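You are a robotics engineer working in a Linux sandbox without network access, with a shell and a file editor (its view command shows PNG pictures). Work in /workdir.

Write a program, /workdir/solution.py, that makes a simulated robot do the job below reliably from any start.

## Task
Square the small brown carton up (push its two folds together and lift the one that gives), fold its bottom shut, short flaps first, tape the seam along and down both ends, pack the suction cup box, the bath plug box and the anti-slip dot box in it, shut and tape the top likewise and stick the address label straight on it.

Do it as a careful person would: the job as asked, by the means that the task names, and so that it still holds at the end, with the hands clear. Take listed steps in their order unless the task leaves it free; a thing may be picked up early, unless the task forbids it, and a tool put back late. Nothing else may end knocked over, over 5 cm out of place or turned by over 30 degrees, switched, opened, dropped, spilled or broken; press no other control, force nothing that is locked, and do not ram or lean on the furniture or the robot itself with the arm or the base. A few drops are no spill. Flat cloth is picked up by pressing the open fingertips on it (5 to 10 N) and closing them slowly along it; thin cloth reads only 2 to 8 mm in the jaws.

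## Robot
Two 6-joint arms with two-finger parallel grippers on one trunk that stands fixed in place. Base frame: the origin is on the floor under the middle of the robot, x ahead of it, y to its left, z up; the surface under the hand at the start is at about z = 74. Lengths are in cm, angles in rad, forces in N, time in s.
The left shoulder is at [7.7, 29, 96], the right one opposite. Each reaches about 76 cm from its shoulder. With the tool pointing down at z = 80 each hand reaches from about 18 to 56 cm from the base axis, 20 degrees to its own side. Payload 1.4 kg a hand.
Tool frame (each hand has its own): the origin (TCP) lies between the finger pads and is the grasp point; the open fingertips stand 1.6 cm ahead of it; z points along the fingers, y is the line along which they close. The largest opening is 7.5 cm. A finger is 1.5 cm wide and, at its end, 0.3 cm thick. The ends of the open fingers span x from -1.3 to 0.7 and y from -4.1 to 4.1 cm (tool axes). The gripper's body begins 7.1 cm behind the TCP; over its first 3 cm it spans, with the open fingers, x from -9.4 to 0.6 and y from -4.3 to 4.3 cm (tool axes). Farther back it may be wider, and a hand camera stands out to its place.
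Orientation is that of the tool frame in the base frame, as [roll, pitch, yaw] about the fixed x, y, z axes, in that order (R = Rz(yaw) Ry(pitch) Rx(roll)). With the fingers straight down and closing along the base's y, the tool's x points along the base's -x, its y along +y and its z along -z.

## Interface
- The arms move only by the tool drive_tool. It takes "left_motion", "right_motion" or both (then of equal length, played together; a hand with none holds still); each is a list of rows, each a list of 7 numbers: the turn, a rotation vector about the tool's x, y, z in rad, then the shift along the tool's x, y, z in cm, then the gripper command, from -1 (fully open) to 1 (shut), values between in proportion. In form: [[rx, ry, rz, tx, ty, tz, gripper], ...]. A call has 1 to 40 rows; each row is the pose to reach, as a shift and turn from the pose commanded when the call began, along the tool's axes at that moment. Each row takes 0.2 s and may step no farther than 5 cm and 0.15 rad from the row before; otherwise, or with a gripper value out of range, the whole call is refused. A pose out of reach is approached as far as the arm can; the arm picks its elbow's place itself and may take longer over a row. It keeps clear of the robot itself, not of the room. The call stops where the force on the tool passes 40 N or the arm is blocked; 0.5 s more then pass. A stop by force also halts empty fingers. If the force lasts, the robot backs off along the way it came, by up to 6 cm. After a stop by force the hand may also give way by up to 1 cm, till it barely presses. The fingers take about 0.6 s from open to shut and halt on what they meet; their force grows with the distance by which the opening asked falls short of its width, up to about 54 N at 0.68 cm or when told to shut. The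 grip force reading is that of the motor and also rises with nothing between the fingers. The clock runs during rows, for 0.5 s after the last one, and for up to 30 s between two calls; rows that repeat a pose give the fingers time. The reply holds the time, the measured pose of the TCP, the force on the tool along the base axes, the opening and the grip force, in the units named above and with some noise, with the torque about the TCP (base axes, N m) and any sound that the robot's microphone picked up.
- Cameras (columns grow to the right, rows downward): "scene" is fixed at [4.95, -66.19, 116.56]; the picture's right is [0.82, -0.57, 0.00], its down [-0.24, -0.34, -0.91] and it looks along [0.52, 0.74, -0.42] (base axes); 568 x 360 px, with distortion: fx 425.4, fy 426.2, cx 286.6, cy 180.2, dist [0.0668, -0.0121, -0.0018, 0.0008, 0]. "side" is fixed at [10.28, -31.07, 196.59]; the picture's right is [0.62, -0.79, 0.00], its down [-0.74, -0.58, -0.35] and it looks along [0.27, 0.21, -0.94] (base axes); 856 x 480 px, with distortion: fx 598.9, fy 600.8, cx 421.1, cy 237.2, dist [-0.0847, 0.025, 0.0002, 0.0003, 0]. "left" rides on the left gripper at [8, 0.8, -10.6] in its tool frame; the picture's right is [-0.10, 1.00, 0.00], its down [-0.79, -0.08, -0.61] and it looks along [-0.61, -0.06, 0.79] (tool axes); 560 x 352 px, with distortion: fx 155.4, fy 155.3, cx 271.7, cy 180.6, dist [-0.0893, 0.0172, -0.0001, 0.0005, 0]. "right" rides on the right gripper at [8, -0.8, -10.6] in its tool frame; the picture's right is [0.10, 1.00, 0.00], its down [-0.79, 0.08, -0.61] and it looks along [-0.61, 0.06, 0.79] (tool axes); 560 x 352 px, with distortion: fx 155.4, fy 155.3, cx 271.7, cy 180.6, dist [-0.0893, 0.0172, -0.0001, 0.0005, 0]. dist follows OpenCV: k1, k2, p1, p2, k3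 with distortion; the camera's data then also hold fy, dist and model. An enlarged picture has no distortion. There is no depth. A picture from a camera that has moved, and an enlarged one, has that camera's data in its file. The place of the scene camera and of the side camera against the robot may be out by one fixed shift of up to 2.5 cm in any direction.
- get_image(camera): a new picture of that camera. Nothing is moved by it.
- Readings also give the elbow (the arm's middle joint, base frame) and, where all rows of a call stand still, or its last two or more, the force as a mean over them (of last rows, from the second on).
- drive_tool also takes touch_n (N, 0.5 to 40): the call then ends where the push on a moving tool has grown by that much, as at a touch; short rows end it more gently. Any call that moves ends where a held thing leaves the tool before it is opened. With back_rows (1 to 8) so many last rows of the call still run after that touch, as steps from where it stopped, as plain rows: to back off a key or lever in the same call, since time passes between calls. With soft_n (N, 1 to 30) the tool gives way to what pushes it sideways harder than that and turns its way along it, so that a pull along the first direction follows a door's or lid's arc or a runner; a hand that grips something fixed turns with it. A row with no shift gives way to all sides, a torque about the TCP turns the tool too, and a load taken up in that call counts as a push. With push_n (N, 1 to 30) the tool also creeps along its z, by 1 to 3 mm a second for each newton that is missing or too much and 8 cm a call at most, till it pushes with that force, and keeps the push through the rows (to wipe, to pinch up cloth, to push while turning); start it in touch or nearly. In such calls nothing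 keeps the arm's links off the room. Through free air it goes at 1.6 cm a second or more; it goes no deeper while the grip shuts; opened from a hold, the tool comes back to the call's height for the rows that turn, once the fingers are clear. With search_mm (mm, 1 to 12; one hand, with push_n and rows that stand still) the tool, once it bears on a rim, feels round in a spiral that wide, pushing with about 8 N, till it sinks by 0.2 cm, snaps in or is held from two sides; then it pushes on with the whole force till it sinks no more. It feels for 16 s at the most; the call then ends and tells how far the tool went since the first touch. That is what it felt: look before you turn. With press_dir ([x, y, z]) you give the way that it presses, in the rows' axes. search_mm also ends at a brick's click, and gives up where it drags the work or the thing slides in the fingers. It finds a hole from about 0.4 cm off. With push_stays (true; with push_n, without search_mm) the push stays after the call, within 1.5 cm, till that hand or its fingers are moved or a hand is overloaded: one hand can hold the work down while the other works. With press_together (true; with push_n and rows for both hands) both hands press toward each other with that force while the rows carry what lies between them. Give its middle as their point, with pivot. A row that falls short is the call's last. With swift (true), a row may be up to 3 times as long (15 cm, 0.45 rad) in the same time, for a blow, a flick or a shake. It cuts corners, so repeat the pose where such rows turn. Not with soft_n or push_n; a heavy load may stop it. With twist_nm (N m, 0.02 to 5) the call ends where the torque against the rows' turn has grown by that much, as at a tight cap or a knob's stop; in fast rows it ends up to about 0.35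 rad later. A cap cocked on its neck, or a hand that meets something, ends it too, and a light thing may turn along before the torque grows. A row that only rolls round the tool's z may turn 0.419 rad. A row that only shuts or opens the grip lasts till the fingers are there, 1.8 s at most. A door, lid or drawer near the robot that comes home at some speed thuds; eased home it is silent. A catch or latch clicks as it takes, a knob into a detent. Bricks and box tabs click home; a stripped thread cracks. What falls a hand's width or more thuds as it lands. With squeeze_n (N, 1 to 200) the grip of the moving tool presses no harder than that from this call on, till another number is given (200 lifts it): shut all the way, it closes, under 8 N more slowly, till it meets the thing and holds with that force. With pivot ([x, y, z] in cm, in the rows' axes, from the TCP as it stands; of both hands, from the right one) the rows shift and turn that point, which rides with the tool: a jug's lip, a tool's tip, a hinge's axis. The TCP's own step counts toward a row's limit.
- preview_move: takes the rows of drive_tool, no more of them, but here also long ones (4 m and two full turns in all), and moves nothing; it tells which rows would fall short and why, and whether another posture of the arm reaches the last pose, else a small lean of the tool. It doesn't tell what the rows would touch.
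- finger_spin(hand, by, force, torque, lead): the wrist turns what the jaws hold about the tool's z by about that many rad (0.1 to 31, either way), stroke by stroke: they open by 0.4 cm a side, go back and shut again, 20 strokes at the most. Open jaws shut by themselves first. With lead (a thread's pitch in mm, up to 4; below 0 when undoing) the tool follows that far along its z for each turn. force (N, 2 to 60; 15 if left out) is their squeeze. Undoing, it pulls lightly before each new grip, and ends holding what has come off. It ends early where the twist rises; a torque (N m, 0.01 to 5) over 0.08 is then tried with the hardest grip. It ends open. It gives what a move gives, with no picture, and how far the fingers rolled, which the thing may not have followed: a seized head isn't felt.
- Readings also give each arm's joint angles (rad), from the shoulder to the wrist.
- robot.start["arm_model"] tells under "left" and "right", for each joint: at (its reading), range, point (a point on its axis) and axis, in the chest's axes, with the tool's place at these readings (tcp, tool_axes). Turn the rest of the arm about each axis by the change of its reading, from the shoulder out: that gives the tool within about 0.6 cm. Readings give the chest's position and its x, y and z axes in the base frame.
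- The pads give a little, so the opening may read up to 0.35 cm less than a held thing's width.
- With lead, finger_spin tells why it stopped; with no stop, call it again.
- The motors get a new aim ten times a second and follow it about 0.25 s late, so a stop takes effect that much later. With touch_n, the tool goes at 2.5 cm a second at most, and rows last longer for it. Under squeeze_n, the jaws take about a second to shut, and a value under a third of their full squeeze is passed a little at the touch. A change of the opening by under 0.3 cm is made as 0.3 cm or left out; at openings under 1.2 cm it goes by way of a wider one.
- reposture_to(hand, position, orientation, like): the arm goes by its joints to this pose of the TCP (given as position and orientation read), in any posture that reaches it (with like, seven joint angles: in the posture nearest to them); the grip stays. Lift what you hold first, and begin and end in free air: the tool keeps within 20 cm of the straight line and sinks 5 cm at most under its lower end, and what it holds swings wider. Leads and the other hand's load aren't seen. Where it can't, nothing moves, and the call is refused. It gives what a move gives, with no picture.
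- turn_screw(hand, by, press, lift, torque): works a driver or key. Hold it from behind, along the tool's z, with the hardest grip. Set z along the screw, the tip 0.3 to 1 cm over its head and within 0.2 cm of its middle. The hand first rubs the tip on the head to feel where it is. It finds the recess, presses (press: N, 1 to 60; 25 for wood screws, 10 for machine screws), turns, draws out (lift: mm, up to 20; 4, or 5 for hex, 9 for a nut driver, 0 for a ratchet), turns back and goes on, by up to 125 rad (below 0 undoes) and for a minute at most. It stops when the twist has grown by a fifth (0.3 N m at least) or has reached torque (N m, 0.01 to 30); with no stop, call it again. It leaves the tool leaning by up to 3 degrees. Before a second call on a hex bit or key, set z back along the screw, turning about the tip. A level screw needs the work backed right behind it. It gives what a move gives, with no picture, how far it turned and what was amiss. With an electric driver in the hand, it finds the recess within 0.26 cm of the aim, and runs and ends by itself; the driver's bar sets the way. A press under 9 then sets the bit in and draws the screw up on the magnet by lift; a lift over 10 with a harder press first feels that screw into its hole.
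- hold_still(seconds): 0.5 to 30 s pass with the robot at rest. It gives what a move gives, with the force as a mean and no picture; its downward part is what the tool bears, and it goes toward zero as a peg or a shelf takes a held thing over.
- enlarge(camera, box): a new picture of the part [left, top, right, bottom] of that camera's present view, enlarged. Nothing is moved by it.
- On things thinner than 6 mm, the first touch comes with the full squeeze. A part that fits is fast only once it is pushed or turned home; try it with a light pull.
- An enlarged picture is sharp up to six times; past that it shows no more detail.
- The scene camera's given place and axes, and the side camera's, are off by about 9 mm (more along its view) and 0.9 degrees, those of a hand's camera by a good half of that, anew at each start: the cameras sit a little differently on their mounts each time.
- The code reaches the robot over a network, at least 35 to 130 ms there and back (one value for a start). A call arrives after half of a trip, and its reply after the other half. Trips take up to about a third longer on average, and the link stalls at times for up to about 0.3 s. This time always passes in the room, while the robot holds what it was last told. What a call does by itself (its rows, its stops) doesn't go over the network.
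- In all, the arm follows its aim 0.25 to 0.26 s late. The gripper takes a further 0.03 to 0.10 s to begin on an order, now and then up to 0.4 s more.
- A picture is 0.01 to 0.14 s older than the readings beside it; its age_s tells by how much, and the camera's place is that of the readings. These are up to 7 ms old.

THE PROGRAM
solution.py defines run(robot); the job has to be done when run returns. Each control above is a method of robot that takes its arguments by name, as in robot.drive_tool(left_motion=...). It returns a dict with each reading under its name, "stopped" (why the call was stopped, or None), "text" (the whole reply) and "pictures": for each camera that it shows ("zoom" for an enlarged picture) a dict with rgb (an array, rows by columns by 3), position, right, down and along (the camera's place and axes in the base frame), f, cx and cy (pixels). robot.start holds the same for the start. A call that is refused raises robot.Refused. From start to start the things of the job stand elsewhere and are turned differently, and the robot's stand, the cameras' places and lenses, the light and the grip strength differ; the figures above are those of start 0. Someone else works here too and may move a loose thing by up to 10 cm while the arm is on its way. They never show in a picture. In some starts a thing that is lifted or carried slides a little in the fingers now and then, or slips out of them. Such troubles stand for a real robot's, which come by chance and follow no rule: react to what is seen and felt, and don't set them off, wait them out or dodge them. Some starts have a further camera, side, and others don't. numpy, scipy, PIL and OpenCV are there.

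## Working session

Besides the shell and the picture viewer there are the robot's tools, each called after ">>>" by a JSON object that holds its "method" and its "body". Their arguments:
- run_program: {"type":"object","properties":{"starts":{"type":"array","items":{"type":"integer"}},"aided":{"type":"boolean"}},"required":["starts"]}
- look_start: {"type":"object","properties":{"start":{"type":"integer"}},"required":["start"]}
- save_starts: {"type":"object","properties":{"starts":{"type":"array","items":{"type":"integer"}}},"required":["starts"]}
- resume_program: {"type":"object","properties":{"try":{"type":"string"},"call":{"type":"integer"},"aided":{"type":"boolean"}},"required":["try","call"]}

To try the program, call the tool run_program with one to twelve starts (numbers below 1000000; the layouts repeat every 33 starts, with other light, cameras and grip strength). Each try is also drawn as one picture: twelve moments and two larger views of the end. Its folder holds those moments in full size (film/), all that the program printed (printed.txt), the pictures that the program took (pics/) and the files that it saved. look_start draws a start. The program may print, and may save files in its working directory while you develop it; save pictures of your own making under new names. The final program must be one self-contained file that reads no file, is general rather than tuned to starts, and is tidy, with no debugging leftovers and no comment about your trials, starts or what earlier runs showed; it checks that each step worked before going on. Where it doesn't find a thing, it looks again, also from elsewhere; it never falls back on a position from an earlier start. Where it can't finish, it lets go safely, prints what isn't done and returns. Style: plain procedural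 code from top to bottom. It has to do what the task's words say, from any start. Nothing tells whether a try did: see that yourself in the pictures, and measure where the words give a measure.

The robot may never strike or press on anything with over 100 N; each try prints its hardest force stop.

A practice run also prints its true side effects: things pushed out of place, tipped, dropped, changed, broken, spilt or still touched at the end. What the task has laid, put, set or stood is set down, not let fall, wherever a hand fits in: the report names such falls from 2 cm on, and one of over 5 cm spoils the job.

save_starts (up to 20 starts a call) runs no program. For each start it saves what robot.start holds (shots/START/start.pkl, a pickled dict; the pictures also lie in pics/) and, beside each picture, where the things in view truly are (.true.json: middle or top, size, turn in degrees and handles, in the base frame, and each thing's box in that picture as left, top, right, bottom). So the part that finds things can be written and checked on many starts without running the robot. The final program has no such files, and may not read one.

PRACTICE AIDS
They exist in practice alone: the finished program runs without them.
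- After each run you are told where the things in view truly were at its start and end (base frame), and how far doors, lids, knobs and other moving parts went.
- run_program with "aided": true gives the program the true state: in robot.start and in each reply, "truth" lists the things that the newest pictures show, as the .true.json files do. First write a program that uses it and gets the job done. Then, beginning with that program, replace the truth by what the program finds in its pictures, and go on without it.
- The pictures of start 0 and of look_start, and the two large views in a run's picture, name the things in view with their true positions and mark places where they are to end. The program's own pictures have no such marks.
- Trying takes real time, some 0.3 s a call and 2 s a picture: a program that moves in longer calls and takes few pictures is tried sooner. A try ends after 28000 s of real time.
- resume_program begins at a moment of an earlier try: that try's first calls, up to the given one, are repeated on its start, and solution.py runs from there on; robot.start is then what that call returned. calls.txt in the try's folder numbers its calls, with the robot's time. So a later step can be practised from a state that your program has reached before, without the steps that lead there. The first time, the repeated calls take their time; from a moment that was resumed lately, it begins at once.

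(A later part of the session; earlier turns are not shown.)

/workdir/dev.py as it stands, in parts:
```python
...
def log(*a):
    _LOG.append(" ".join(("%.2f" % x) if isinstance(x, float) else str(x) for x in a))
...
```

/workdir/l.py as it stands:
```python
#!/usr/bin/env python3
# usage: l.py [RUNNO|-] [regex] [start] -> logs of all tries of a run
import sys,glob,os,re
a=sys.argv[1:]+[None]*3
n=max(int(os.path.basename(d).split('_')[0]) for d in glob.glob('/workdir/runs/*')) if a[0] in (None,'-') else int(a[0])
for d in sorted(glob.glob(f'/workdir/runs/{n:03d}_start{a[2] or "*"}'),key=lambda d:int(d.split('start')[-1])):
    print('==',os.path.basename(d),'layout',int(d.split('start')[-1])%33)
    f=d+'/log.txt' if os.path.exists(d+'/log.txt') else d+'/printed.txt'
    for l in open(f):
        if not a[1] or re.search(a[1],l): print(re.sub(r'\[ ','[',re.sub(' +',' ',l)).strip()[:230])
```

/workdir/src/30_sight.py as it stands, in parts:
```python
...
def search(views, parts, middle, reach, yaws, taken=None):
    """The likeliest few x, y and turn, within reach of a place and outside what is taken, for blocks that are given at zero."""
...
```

```bash
cd /workdir && cat src/38_square.py
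```

```text
# ---------------------------------------------------------------- squaring up
# The floor frame lies under the middle of the lying carton's lower wall, with y toward the left fold.

WING = vec(-3.8, 0, -2.1)  # a point on the fingers' slanting edge


def floor_frame(place, theta):
    return on_table(place) @ frame(None, (0, WIDE / 2 * cos(theta), 0))


def on_fold(F, hold, y, z, lean):
    """The shut fingers with their flat side toward a fold."""
    sign, slant = hold
    return F @ tool((-1, y, z), (sin(slant), sin(lean) * cos(slant), -cos(lean) * cos(slant)), (sign, 0, 0), TIP)


def hook(F, hold, theta, off=(0, 0, 0)):
    """The right fingers' slanting edge on the carton's upper right corner."""
    lean, slant = np.interp(theta, (50, 80, 100), (20, 0, -12)), hold[1]
    corner = vec(0, -LONG / 2 - CARD - WIDE * cos(theta), 0.6 + WIDE * sin(theta))
    return F @ tool(corner + off, (sin(slant), sin(lean) * cos(slant), -cos(lean) * cos(slant)), (0, -1, 0), WING)


def squaring_poses(work, hand, F, hold):
    """The poses that bound what a hand does in one of the works of squaring up."""
    push = F[:3, 1] * 25
    if hand == "left" and work == "bend":
        return [on_fold(F, hold, y, z, -50) for y, z in ((11.4, 0), (18, 5.5), (26, 11))]
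    if hand == "left":
        return [on_fold(F, hold, 13, 5, -35), on_fold(F, hold, 12, 0, -45), bearing(hand, on_fold(F, hold, 12, 0, -35), -push)]
    if work == "bend":
        return [hook(F, hold, 45, (0, -3, 0)), hook(F, hold, 70, (0, -1.5, 1)), hook(F, hold, 100), hook(F, hold, 140)]
    return [on_fold(F, hold, -28, 0, 0), bearing(hand, on_fold(F, hold, -26, 0, 0), push), on_fold(F, hold, -9, 14, 0), on_fold(F, hold, -24, 9, 0)]


def plan_squaring(work, F):
    """The room to spare for a work and the best hold of each hand."""
    far, found = fixtures("table"), {}
    for hand in HANDS:
        liked, best = 17 * (work == "bend" and hand == "right"), (-99.0,)
        for hold in sorted(product((-1, 1), range(-30, 41, 5)), key=lambda hold: abs(hold[1] - liked)):
            if 1.5 - abs(hold[1] - liked) / 50 > best[0]:
                spare = min(1.5, *[margin(hand, T, far) for T in squaring_poses(work, hand, F, hold)])
                best = max(best, (spare - abs(hold[1] - liked) / 50, spare, hold))
        found[hand] = best
    return min(spare for _, spare, _ in found.values()), {hand: hold for hand, (_, _, hold) in found.items()}


def squaring_place():
    """The nearest place where the flat carton can well be squared and stood up."""
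    here, others, next_places, best = numbers_of("carton")[PLACE], fixtures("table"), work_places([closing_room]), (-99.0,)
    for off in sorted(product(range(-15, 10, 3), range(-12, 28, 3), range(-30, 31, 10)), key=lambda off: np.linalg.norm(off / vec(1, 1, 3))):
        place, cost = here + off, np.linalg.norm(off / vec(1, 1, 3)) / 25 + 0.45 * any(off)
        F = floor_frame(place, 2)
        tests = (lambda: min(over_table(at(F, ((0, 13, 0), (0, -28, 0)))).min() - 6, over_table(place) - 9) / 2,
                 lambda: carton_clearance(resting(place, LYING, 2), 2, others) + 0.5 * (1 + (not any(off))), lambda: plan_squaring("lift", F)[0],
                 lambda: plan_squaring("bend", F)[0], lambda: pinch_room(resting((*F[:2, 3], place[2]), LYING, 90), next_places) - 0.4)
        spare = 1.2
        for test in tests:
            if spare - cost > best[0]:
                spare = min(spare, test())
        if spare - cost > best[0]:
            best = spare - cost, place
            S["dev"] = spare  #DEV
    log("! squaring place", here.round(), best[1].round(), float(S["dev"]))  #DEV
    return best[1]


def drag_carton(robot, place):
    """Press the fingertips of both hands on the flat carton and slide it to a place."""
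    here, far, presses, above = numbers_of("carton")[PLACE].copy(), fixtures("table"), {}, 3.5 + WIDE * sin(carton()[1])

    def pressing(press, t, height=0.0):
        return tip_at(at(on_table(here + (place - here) * t, height), press[0]), press[1])

    for hand in HANDS:
        options = [((x, y * np.sign(ARM_BASE[hand][1]), 1.2), R) for x in (0, -8, 8) for y in (13, 8) for R in leanings(45)]
        presses[hand] = max(options, key=lambda press: min(1.5, *[margin(hand, pressing(press, t), far) for t in (0, 1)]) - press[1][2, 2] + abs(press[0][1]) / 10 - abs(press[0][0]) / 40)
    log("! drag", *[np.r_[p[0][:2], p[1][:, 2].round(1)] for p in presses.values()])  #DEV
    clear_away(robot, [bulk(resting(here + (place - here) * t, LYING, 2), 2) for t in (0.3, 0.65, 1)])
    travel_both(robot, {hand: pressing(presses[hand], 0, above) for hand in HANDS}, dict.fromkeys(HANDS, SHUT))
    confirm(robot, "carton")
    paths = []
    for hand, press in presses.items():
        pull = 3 * unit(pressing(press, 1, 1e-6)[:3, 3] - pressing(press, 0)[:3, 3])
        paths.append([pressing(press, 0)] + [bearing(hand, pressing(press, t), pull * (t > 0) - UP * 9) for t in np.linspace(0, 1.1, 12)] + [pressing(press, 1.1, above)])
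    move_both(robot, *paths, cm=1.2)
    unmoved, numbers_of("carton")[PLACE] = numbers_of("carton").copy(), place
    look(robot, "carton", [unmoved])


def lift_fold(robot):
    """Push the flat carton's folds together and lift the right one as it gives."""
    F = floor_frame(numbers_of("carton"), carton()[1])
    spare, holds = plan_squaring("lift", F)
    log("! lifting", float(spare), holds)  #DEV
    if spare < -0.5:
        raise Failed("the carton's folds are out of reach")
    clear_away(robot, cubes(balls("left", on_fold(F, holds["left"], 13, 0, -35))))
    travel_both(robot, {"left": on_fold(F, holds["left"], 13, 5, -35), "right": on_fold(F, holds["right"], -28, 5, 0)}, dict.fromkeys(HANDS, SHUT))
    confirm(robot, "carton")
    F = floor_frame(numbers_of("carton"), carton()[1]) @ frame(None, (0, 0.8, 0))

    def pushing(theta, force, left=-35, right=0):
        """The left fingers stand on the table as a stop."""
        y, z = -LONG / 2 - WIDE * cos(theta), WIDE * sin(theta)
        _, inward, up = force * unit((0, LONG + WIDE * cos(theta), z))
        return (bearing("left", on_fold(F, holds["left"], LONG / 2 + 0.4, 0, left), F[:3, 1] * (2.5 - inward) - UP * 4.7),
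                bearing("right", on_fold(F, holds["right"], y - 0.7, max(0, z - 1.2), right), F[:3, 1] * inward - UP * (up if theta else 2)))

    def push(*keys):
        """Gives the distance between the fingertips."""
        if move_both(robot, *zip(*[pushing(*key) for key in keys]), cm=0.8, rad=0.04)["stopped"]:
            raise Failed("the hands were stopped on the folds")
        carton_state(robot, "push %s span %.2f" % (keys[-1][:2], np.linalg.norm(at(S["pose"]["left"], TIP) - at(S["pose"]["right"], TIP))))  #DEV
        return np.linalg.norm(at(S["pose"]["left"], TIP) - at(S["pose"]["right"], TIP))

    move_both(robot, [on_fold(F, holds["left"], 11.6, 0.5, -35), pushing(0, 2.5)[0]], [on_fold(F, holds["right"], -28.5, z, 0) for z in (0.5, -0.5)], cm=1.5)
    flat = push((0, 3), (0, 3), (0, 8), (12, 10)) + WIDE * (1 - cos(carton()[1]))
    for left in (-35, -42, -30) if flat > LONG + WIDE - 1.5 else ():
        push((12, 25, left, -12), (13, 25, left, 3), (18, 25, left, -8))
        if push((24, 17), (30, 13), (36, 10)) < flat - 0.6:
            push((45, 9, -45), (60, 7, -45), (75, 6, -45), (90, 5, -45), (100, 5, -45))
            wait(robot, 3)
            push((85, 1, -45), (70, 0, -45), (55, -1, -45), (45, -3, -45))
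            break
        push((12, 10))
    else:
        move_both(robot, [on_fold(F, holds["left"], 13, 2, -35)], [on_fold(F, holds["right"], -28.5, 1, 0)], cm=1.0)
    unopened = numbers_of("carton").copy()
    numbers_of("carton")[[0, 1, THETA]] = *at(F, (0, -WIDE / 2 * cos(47), 0))[:2], 47
    look(robot, "carton", [unopened])


def bend_over(robot):
    """Push the opened carton well past square, so that it springs back to about square."""
    theta = carton()[1]
    F = floor_frame(numbers_of("carton"), theta)
    spare, holds = plan_squaring("bend", F)
    left, right = holds["left"], holds["right"]
    log("! bend", float(spare), left, right)  #DEV

    def push(*angles):
        forces = [F[:3, 1] * np.interp(a, (50, 95, 110), (1, 2.5, 1)) - UP * np.interp(a, (50, 85, 100, 120, 150), (0, 1, 7, 6, 4)) for a in angles]
        move(robot, "right", *[bearing("right", hook(F, right, a), force, WING) for a, force in zip(angles, forces)], cm=0.9)
        carton_state(robot, "hook %d" % angles[-1])  #DEV

    travel(robot, "left", on_fold(F, left, 13, 1, -50), SHUT)
    travel(robot, "right", hook(F, right, theta, (0, -3, 2)), SHUT)
    stop = bearing("left", on_fold(F, left, 11.4, 0, -50), -F[:3, 1] - UP * 3)
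    move_both(robot, [on_fold(F, left, 11.8, 0.2, -50), stop], [hook(F, right, theta, (0, -3, 0)), hook(F, right, theta)], cm=1)
    push(*np.linspace(theta, 102, 10))
    move(robot, "left", on_fold(F, left, 18, 5.5, -50), on_fold(F, left, 26, 11, -50))
    push(*range(106, 143, 4))
    wait(robot, 2)
    move(robot, "right", *[hook(F, right, a, vec(0, -1.5, 1) * min(1, (140 - a) / 60)) for a in range(140, 69, -5)], cm=0.9)
    numbers_of("carton")[[0, 1, THETA]] = *F[:2, 3], 86
    look(robot, "carton", [carton_but(THETA, 60)])


def square_up(robot):
    look(robot, "carton")
    for _ in range(3 if carton()[1] < 30 else 0):
        place = squaring_place()
        if np.allclose(place, numbers_of("carton")[PLACE]):
            break
        drag_carton(robot, place)
    if carton()[1] < 30:
        lift_fold(robot)
    for _ in range(2):
        if 30 <= carton()[1] < 80:
            bend_over(robot)
    if abs(carton()[1] - 90) > 16:
        raise Failed("the carton does not stay square")
```

```bash
cd /workdir && ./l.py 074 . 232 | cut -c1-170 | sed -n '/==== 1 /,/==== 2 /p' | grep -v "see carton" | head -70; grep -c "FAILED square" runs/07[0-4]*/log.txt | grep -v ":0" | tr '\n' ' '
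```

```text
! ==== 1 square the carton up t42 ck s1 call 23
! places 10 [48. 6. 64.] 1.9 [50. 2. 58.] 1.2
! squaring place [48. 10. 40.] [48. 10. 40.] 1.20
! lifting 1.50 {'left': (-1, 0), 'right': (-1, 30)}
push (12, 10) span 28.77 wall 2 | 0 0 0 -0 | [43. 16.1 74.6] yaw 39 tip 90
!! FAILED square the carton up the carton does not stay square
! places 10 [48. 6. 64.] 1.9 [50. 2. 58.] 1.2
! squaring place [43. 16. 40.] [43. 16. 40.] 0.89
! lifting 1.50 {'left': (-1, -20), 'right': (-1, 30)}
#46 see anti-sl [24.5 32.5] [84.] err [0.1 0.1] [0] s93 n91 d0.15
! shift anti-slip dot box left ease 4.1 bonus 0.0 [24. 32. 84.] [17. 53. 30.]
#55 t142 gripped L p[24.7 32.4 76.5] e[0.1 0.1 0.1] a0.4 F[-1 0 1] g4.4
! shift suction cup box left ease 4.2 bonus 0.0 [37. 42. 118.] [32. 53. 0.]
#74 t162 gripped L p[36.7 42.1 77.2] e[-0.1 -0.2 -0.2] a0.8 F[1 0 1] g5.1
push (12, 10) span 36.40 wall 2 | 0 0 0 -0 | [42.4 16.6 74.7] yaw 38 tip 90
#91 drive_tool stopped in row 13 (left hand): the force on the tool passed its limit at 40 N (the readings are from after the stop); the commanded pose is now the measure
!! FAILED square the carton up the hands were stopped on the folds
! places 10 [48. 6. 64.] 1.9 [50. 2. 58.] 1.2
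! squaring place [42. 17. 45.] [45. 17. 35.] 1.20
! drag [0. 13. 0. 0. -1.] [0. -13. 0.2 0.1 -1. ]
! places 10 [48. 6. 64.] 1.9 [50. 2. 58.] 1.2
! squaring place [45. 16. 30.] [45. 13. 30.] 1.20
! drag [0. 13. 0. 0. -1.] [0. -13. 0.3 -0. -1. ]
! places 10 [48. 6. 64.] 1.9 [50. 2. 58.] 1.2
! squaring place [46. 13. 21.] [46. 13. 31.] 1.20
! drag [0. 13. 0. 0. -1.] [0. -13. 0.3 -0. -1. ]
! lifting 1.50 {'left': (-1, 0), 'right': (-1, 30)}
push (12, 10) span 36.26 wall 2 | 0 0 0 0 | [44.7 13.6 74.7] yaw 30 tip 90
push (18, 25) span 35.42 wall 3 | 0 0 0 0 | [44.2 13.6 74.7] yaw 29 tip 90
push (36, 10) span 36.05 wall 15 | 0 0 0 0 | [44. 14.2 77.4] yaw 29 tip 90
push (12, 10) span 36.35 wall 6 | 0 0 0 0 | [44.3 14.2 75.1] yaw 30 tip 90
push (18, 25) span 35.52 wall 5 | 0 0 0 0 | [44.1 14.2 75. ] yaw 30 tip 90
push (36, 10) span 35.72 wall 23 | 0 0 0 0 | [43.8 14.7 77.3] yaw 30 tip 90
push (12, 10) span 36.30 wall 6 | 0 0 0 0 | [44.3 14.4 75.1] yaw 31 tip 90
push (18, 25) span 35.34 wall 6 | 0 0 0 0 | [44.2 14.2 75.1] yaw 30 tip 90
push (36, 10) span 35.73 wall 23 | 0 0 0 0 | [43.8 14.9 77.3] yaw 30 tip 90
push (12, 10) span 36.33 wall 6 | 0 0 0 0 | [44.3 14.5 75.2] yaw 31 tip 90
!! FAILED square the carton up the carton does not stay square
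! places 10 [48. 6. 64.] 1.9 [50. 2. 58.] 1.2
! squaring place [44. 15. 31.] [44. 15. 31.] 1.20
! lifting 1.50 {'left': (-1, 0), 'right': (-1, 30)}
push (12, 10) span 36.35 wall 8 | 0 0 0 0 | [43.8 15.1 75.4] yaw 30 tip 90
push (18, 25) span 35.30 wall 15 | 0 0 0 0 | [43.6 15.7 76.3] yaw 30 tip 90
push (36, 10) span 35.27 wall 31 | 0 0 0 0 | [43.1 16.5 78.2] yaw 30 tip 90
push (100, 5) span 22.98 wall 106 | 0 0 0 0 | [38.7 23.6 81.8] yaw 28 tip 90
push (45, -3) span 37.65 wall 52 | 0 0 0 0 | [42. 18. 80.3] yaw 29 tip 90
! bend 1.41 (-1, -10) (-1, 40)
hook 102 wall 108 | ? 0 0 0 | [38.7 24.8 81.7] yaw 28 tip 90
hook 142 wall 135 | 0 0 0 0 | [37.2 29.7 79.6] yaw 27 tip 90
! ==== 2 fold the short bottom flaps t472 ck s2 call 195
runs/071_start177/log.txt:2 runs/071_start183/log.txt:1 runs/073_start209/log.txt:1 runs/073_start225/log.txt:1 runs/074_start232/log.txt:3 runs/074_start233/log.txt:1 runs/074_start260/log.txt:4 
```

```bash
cd /workdir && cat > k49.py <<'E'
import glob,re,sys
for d in sorted(glob.glob('runs/'+sys.argv[1]+'_start*')):
    try: T=open(d+'/log.txt').read()
    except: continue
    s=''
    for l in T.split('\n'):
        m=re.search(r"! lifting .*'left': \((-?\d), (-?\d+)\), 'right': \((-?\d), (-?\d+)\)",l)
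        if m: s+=' || L%s,%s R%s,%s:'%m.groups()
        m=re.search(r'push \((\d+), \d+\) span ([\d.]+) wall (\d+)',l)
        if m and m[1] in('18','36'): s+=' %s%s'%('' if m[1]=='18' else '>',m[3])
        if m and m[1]=='12' and float(m[2])<35.5: s+=' MISS%s'%m[2]
        if 'FAILED square' in l: s+=' F('+l[31:50]+')'
    print(d[5:].replace('_start','/'),s)
E
python k49.py '07[0-4]'
```

```text
070/135  || L-1,15 R-1,5: 12 >30
070/139  || L-1,15 R-1,0: 13 >31
070/142  || L-1,0 R-1,5: 11 >29
070/145  || L-1,0 R-1,0: 15 >32
070/146  || L-1,0 R-1,0: 14 >32
070/147  || L-1,0 R-1,0: 13 >31
070/148  || L-1,0 R-1,0: 17 >32
070/149  || L-1,0 R-1,0: 14 >32
071/168  || L-1,15 R-1,5: 14 >31
071/169  || L-1,0 R-1,0: 16 >31
071/171  || L-1,15 R-1,0: 14 >31
071/172  || L-1,15 R-1,0: 14 >31
071/173  || L-1,15 R-1,0: 15 >31
071/177  || L-1,0 R-1,0: 2 >2 2 >2 2 >2 F(the carton does not) || L-1,0 R-1,0: 2 >2 F(the carton does not) || L-1,0 R-1,0: 12 >31
071/179  || L-1,0 R-1,0: 14 >31
071/183  || L-1,15 R-1,10: F(the bath plug box s) || L-1,10 R-1,10: 14 >30
072/0 
073/209  F(the suction cup box) || L-1,10 R-1,-10: 16 >32
073/212  || L-1,0 R-1,0: 14 >32
073/217  || L-1,15 R-1,0: 14 >31
073/219  || L-1,0 R-1,0: 14 >30
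073/220  || L-1,15 R-1,0: 14 >31
073/222  || L-1,0 R-1,0: 13 >32
073/223  || L-1,5 R-1,0: 16 >31
073/224  || L-1,0 R-1,0: 14 >32
073/225  || L-1,0 R-1,0: 2 >2 F(the carton does not) || L-1,0 R-1,0: 14 >31
073/226  || L-1,15 R-1,0: 13 >30
073/228  || L-1,0 R-1,5: 12 >30
073/229  || L-1,0 R-1,0: 14 >31
074/232  || L-1,0 R-1,30: MISS28.77 F(the carton does not) || L-1,-20 R-1,30: F(the hands were stop) || L-1,0 R-1,30: 3 >15 5 >23 6 >23 F(the carton does not) || L-1,0 R-1,30: 15 >31
074/233  || L-1,0 R-1,35: 2 >14 3 >22 5 >23 F(the carton does not) || L-1,0 R-1,35: 14 >30
074/240  || L-1,5 R-1,10: 16 >30
074/245  || L-1,0 R-1,0: 14 >32
074/248  || L-1,0 R-1,0: 12 >30
074/251  || L-1,0 R-1,5: 12 >29
074/254  || L-1,35 R-1,35: 4 >26
074/260  F(the right hand was ) F(the left hand was s) F(the left hand was s) F(the left hand was s)
```

```bash
cd /workdir && ./l.py 074 . 260 | cut -c1-210 | sed -n '/==== 1 /,$p' | grep -v "see carton" | head -40; grep -n "travel(" src/*.py | grep -E "left_out|cm=|rad=|= travel" 
```

```text
! ==== 1 square the carton up t44 ck s1 call 23
! places 10 [40. -6. 52.] 2.0 [40. -4. 46.] 2.0
! squaring place [26. -20. -66.] [32. -14. -36.] 1.17
! drag [0. 13. -0.1 -0.2 -1. ] [8. -13. -0.5 0. -0.9]
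! shift bath plug box right ease 3.6 bonus -0.8 [51. 0. 46.] [59. 5. 30.]
#35 t92 gripped R p[51.5 0.1 76.6] e[0.2 0.1 0.3] a0.7 F[-2 -1 1] g5.4
#44 see bath pl [59.8 5.4] [28.] err [0.6 0.2] [-1] s30 n43 d0.35
! shift suction cup box left ease 4.2 bonus 0.0 [42. 5. 14.] [44. 17. 90.]
#59 t120 gripped L p[42.3 4.8 77.4] e[0.3 -0.2 0.1] a1.1 F[1 0 1] g5.1
#69 drive_tool right hand out of reach, approached as far as the arm can: row 16 (row 16: the arm would meet the robot's body; short by 0.7 cm and 0.035 rad)
!! FAILED square the carton up the right hand was stopped on its way
! places 10 [40. -6. 52.] 2.0 [40. -4. 46.] 2.0
! squaring place [25. -20. -66.] [34. -17. -36.] 1.20
! drag [0. 13. -0.1 -0.2 -1. ] [8. -13. -0.6 -0.4 -0.7]
#80 drive_tool right hand out of reach, approached as far as the arm can: row 14 (row 14: the arm would meet the robot's body; short by 0.9 cm and 0.07 rad)
#82 drive_tool left hand out of reach, approached as far as the arm can: row 20 (row 20: the arm would meet the other arm; short by 3.8 cm and 0.14 rad)
!! FAILED square the carton up the left hand was stopped on its way
#83 drive_tool right hand out of reach, approached as far as the arm can: row 2 (row 2: the arm would meet the other arm; short by 1.0 cm and 0.052 rad) | stopped in row 2 (left hand): the arm was blocked (hand
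#85 drive_tool right hand out of reach, approached as far as the arm can: row 1 (row 1: the arm would meet the other arm; short by 1.0 cm and 0.087 rad)
!! recover the right hand was stopped on its way
! places 10 [40. -6. 52.] 2.0 [40. -4. 46.] 2.0
! squaring place [25. -20. -66.] [34. -17. -36.] 1.20
! drag [0. 13. -0.1 -0.2 -1. ] [8. -13. -0.6 -0.4 -0.7]
#94 drive_tool right hand out of reach, approached as far as the arm can: row 1 (row 1: the arm would meet the robot's body; short by 1.0 cm and 0.087 rad)
#96 drive_tool left hand out of reach, approached as far as the arm can: row 19 (row 19: the arm would meet the other arm; short by 0.8 cm and 0.035 rad)
!! FAILED square the carton up the left hand was stopped on its way
! places 10 [40. -6. 52.] 2.0 [40. -4. 46.] 2.0
! squaring place [25. -20. -66.] [34. -17. -36.] 1.20
! drag [0. 13. -0.1 -0.2 -1. ] [8. -13. -0.6 -0.4 -0.7]
#107 drive_tool right hand out of reach, approached as far as the arm can: row 14 (row 14: the arm would meet the robot's body; short by 1.2 cm and 0.105 rad)
#109 drive_tool left hand out of reach, approached as far as the arm can: row 19 (row 19: the arm would meet the other arm; short by 0.8 cm and 0.035 rad)
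!! FAILED square the carton up the left hand was stopped on its way
#110 drive_tool right hand out of reach, approached as far as the arm can: row 2 (row 2: the arm would meet the other arm; short by 0.9 cm and 0.035 rad)
#112 drive_tool right hand out of reach, approached as far as the arm can: row 1 (row 1: the arm would meet the other arm; short by 0.7 cm and 0.07 rad)
!! recover the right hand was stopped on its way
#113 drive_tool left hand out of reach, approached as far as the arm can: row 1 (row 1: the arm would meet the other arm; short by 0.8 cm and 0.017 rad)
! LEFT ['square the carton up']
real time 526 s, calls 119, sim 287 s
src/20_clear.py:169:def travel(robot, hand, goal, grip=None, left_out=(), cm=4.0, rad=0.14):
```

```bash
cd /workdir && sed -n 196,260p dev.py; cat lk.py | head -30; cat src/30_sight.py | grep -n "^def "
```

```text
def plain_state():
    strip = lambda k, t: dict(t, shape=None if k in GOODS or k == "in hand" else t["shape"].__name__)
    return dict(S, views={}, things={k: strip(k, t) for k, t in S["things"].items()}, held={h: strip(t["name"], t) for h, t in S["held"].items()})
def restore_state(old):
    S.clear(); S["first corner"] = None; S.update(heard=[], astray=dict.fromkeys(HANDS, False)); S.update(old)
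    for k, t in list(S["things"].items()) + [(t["name"], t) for t in S["held"].values()]:
        t["shape"] = goods_shape(k) if k in GOODS else globals().get(t["shape"])
_PICS = []
def keep_look(robot, name, views, before=None, found=()):
    for k in ([name] if name != "survey" else ("carton", "gun", "feeder", *GOODS)):
        t = S["things"][k]; n = len(_LOG); true = true_place(robot, k) if robot.truth else None
        if k == "carton" and true is not None: del _LOG[n:]
        d = None if true is None else t["numbers"] - true
        if d is not None: d[2] = wrap(d[2], 180)
        moved = isinstance(before, dict) and np.abs((t["numbers"] - before["numbers"])[:8] / vec(1, 1, 4, 4, 8, 8, 8, 8)[:len(t["numbers"])]).max() > 1
        if moved or not isinstance(before, dict) or not well_seen(k) or len(found) > 1 or (d is not None and np.abs(d[:8] / vec(.8, .8, 3, 4, 10, 10, 16, 16)[:len(d)]).max() > 1):
            log("#%d see" % robot.n, k[:7], t["numbers"][:2].round(1), t["numbers"][2:].round(1 if k == "in hand" else 0), *(() if d is None else ("err", d[:2].round(1), d[2:8].round().astype(int))), "s%.0f n%d d%.2f" % (100 * t["share"], t["count"], t["doubt"][:2].max()), *([[int(100 * quality(f)) for f in found]] * (len(found) > 1)))
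    if not DRY:
        pickle.dump((name, plain_state(), before if isinstance(before, (str, type(None))) else before["numbers"], [v["dev"] for v in views], robot.truth), open("look_%03d_%s.pkl" % (robot.n, name[:4]), "wb"))


_make_view = make_view
def make_view(camera, picture):
    return dict(_make_view(camera, picture), dev=(camera, dict(picture, rgb=cv2.imencode(".jpg", picture["rgb"], [1, 97, cv2.IMWRITE_JPEG_SAMPLING_FACTOR, cv2.IMWRITE_JPEG_SAMPLING_FACTOR_444])[1]), {k: dict(S[k]) for k in ("read", "pose", "gap", "load", "skew")}))
def flap_state(robot, angle, lags, forces):
    if not robot.truth: return
    C, th, fl = true_carton(robot)
    log("  flap %d:" % angle, *["%.0f" % fl.get((s, 1), -99) for s in SIDES], "lag", np.round(lags, 1), "F", np.round(list(forces.values()), 1), *(() if C is None else ((C - carton()[0])[:2, 3].round(1),)))
def told(trouble):
    return trouble if isinstance(trouble, Failed) else traceback.format_exc()[-700:]
# python lk.py RUN/START NNN_name [..] : redraw saved looks -> v/lk.jpg ; also importable helpers (exec)
exec(open('/workdir/see.py').read())
import sys
def rundir(s):
    r,n=s.split('/'); return '/workdir/runs/%03d_start%s'%(int(r),n)
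def load_look(s,tag):
    name,st,before,vs,truth=pickle.load(open(glob.glob('%s/look_%s*.pkl'%(rundir(s),tag))[0] if not s.startswith('/') else s,'rb'))
    restore_state(st); keep={k:dict(S[k]) for k in ("read","pose","gap","load","skew")}; V=[]
    for cam,pic,state_ in vs:
        S.update(state_); V.append(make_view(cam,dict(pic,rgb=cv2.imdecode(pic['rgb'],1))))
    S.update(keep)
    return name,before,V,truth
def tiles(ims,cols):
    ims=list(ims)+[0*ims[0]]*(-len(ims)%cols)
    return np.vstack([np.hstack(ims[i:i+cols]) for i in range(0,len(ims),cols)])
if __name__=='__main__' and sys.argv[0].endswith('lk.py'):
    ims=[]
    for a in sys.argv[1:]:
        s,tag=a.split(':'); name,before,V,truth=load_look(s,tag)
        print(a,name,[v['camera'] for v in V])
        m,r=middle_of(name)
        ims+=[crop(v,draw(v,[name]),m,r*1.5+2) for v in V[:4]]
    cv2.imwrite('/workdir/v/lk.jpg',tiles(ims,4))
16:def likeness(colours, kind):
34:def painted_over(rgb):
47:def make_view(camera, picture):
65:def nudge(numbers):
70:def camera_pose(view, numbers=None):
80:def project(view, points):
92:def arms_in(view):
114:def colours_at(view, pixels):
124:def seat_camera(hand, views):
138:def first_hit(eye, points, blocks):
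151:def coloured(name, numbers=None):
155:def edge_points(parts):
169:def placed(parts, owners, places):
174:def find_edges(view, parts, samples, others, reach):
222:def camera_slopes(view):
229:def fit(views, spreads, reaches=(14, 9, 6, 4, 3), calibrate=False):
273:def colour_map(views, kind, points):
284:def marks(parts):
301:def search(views, parts, middle, reach, yaws, taken=None):
```

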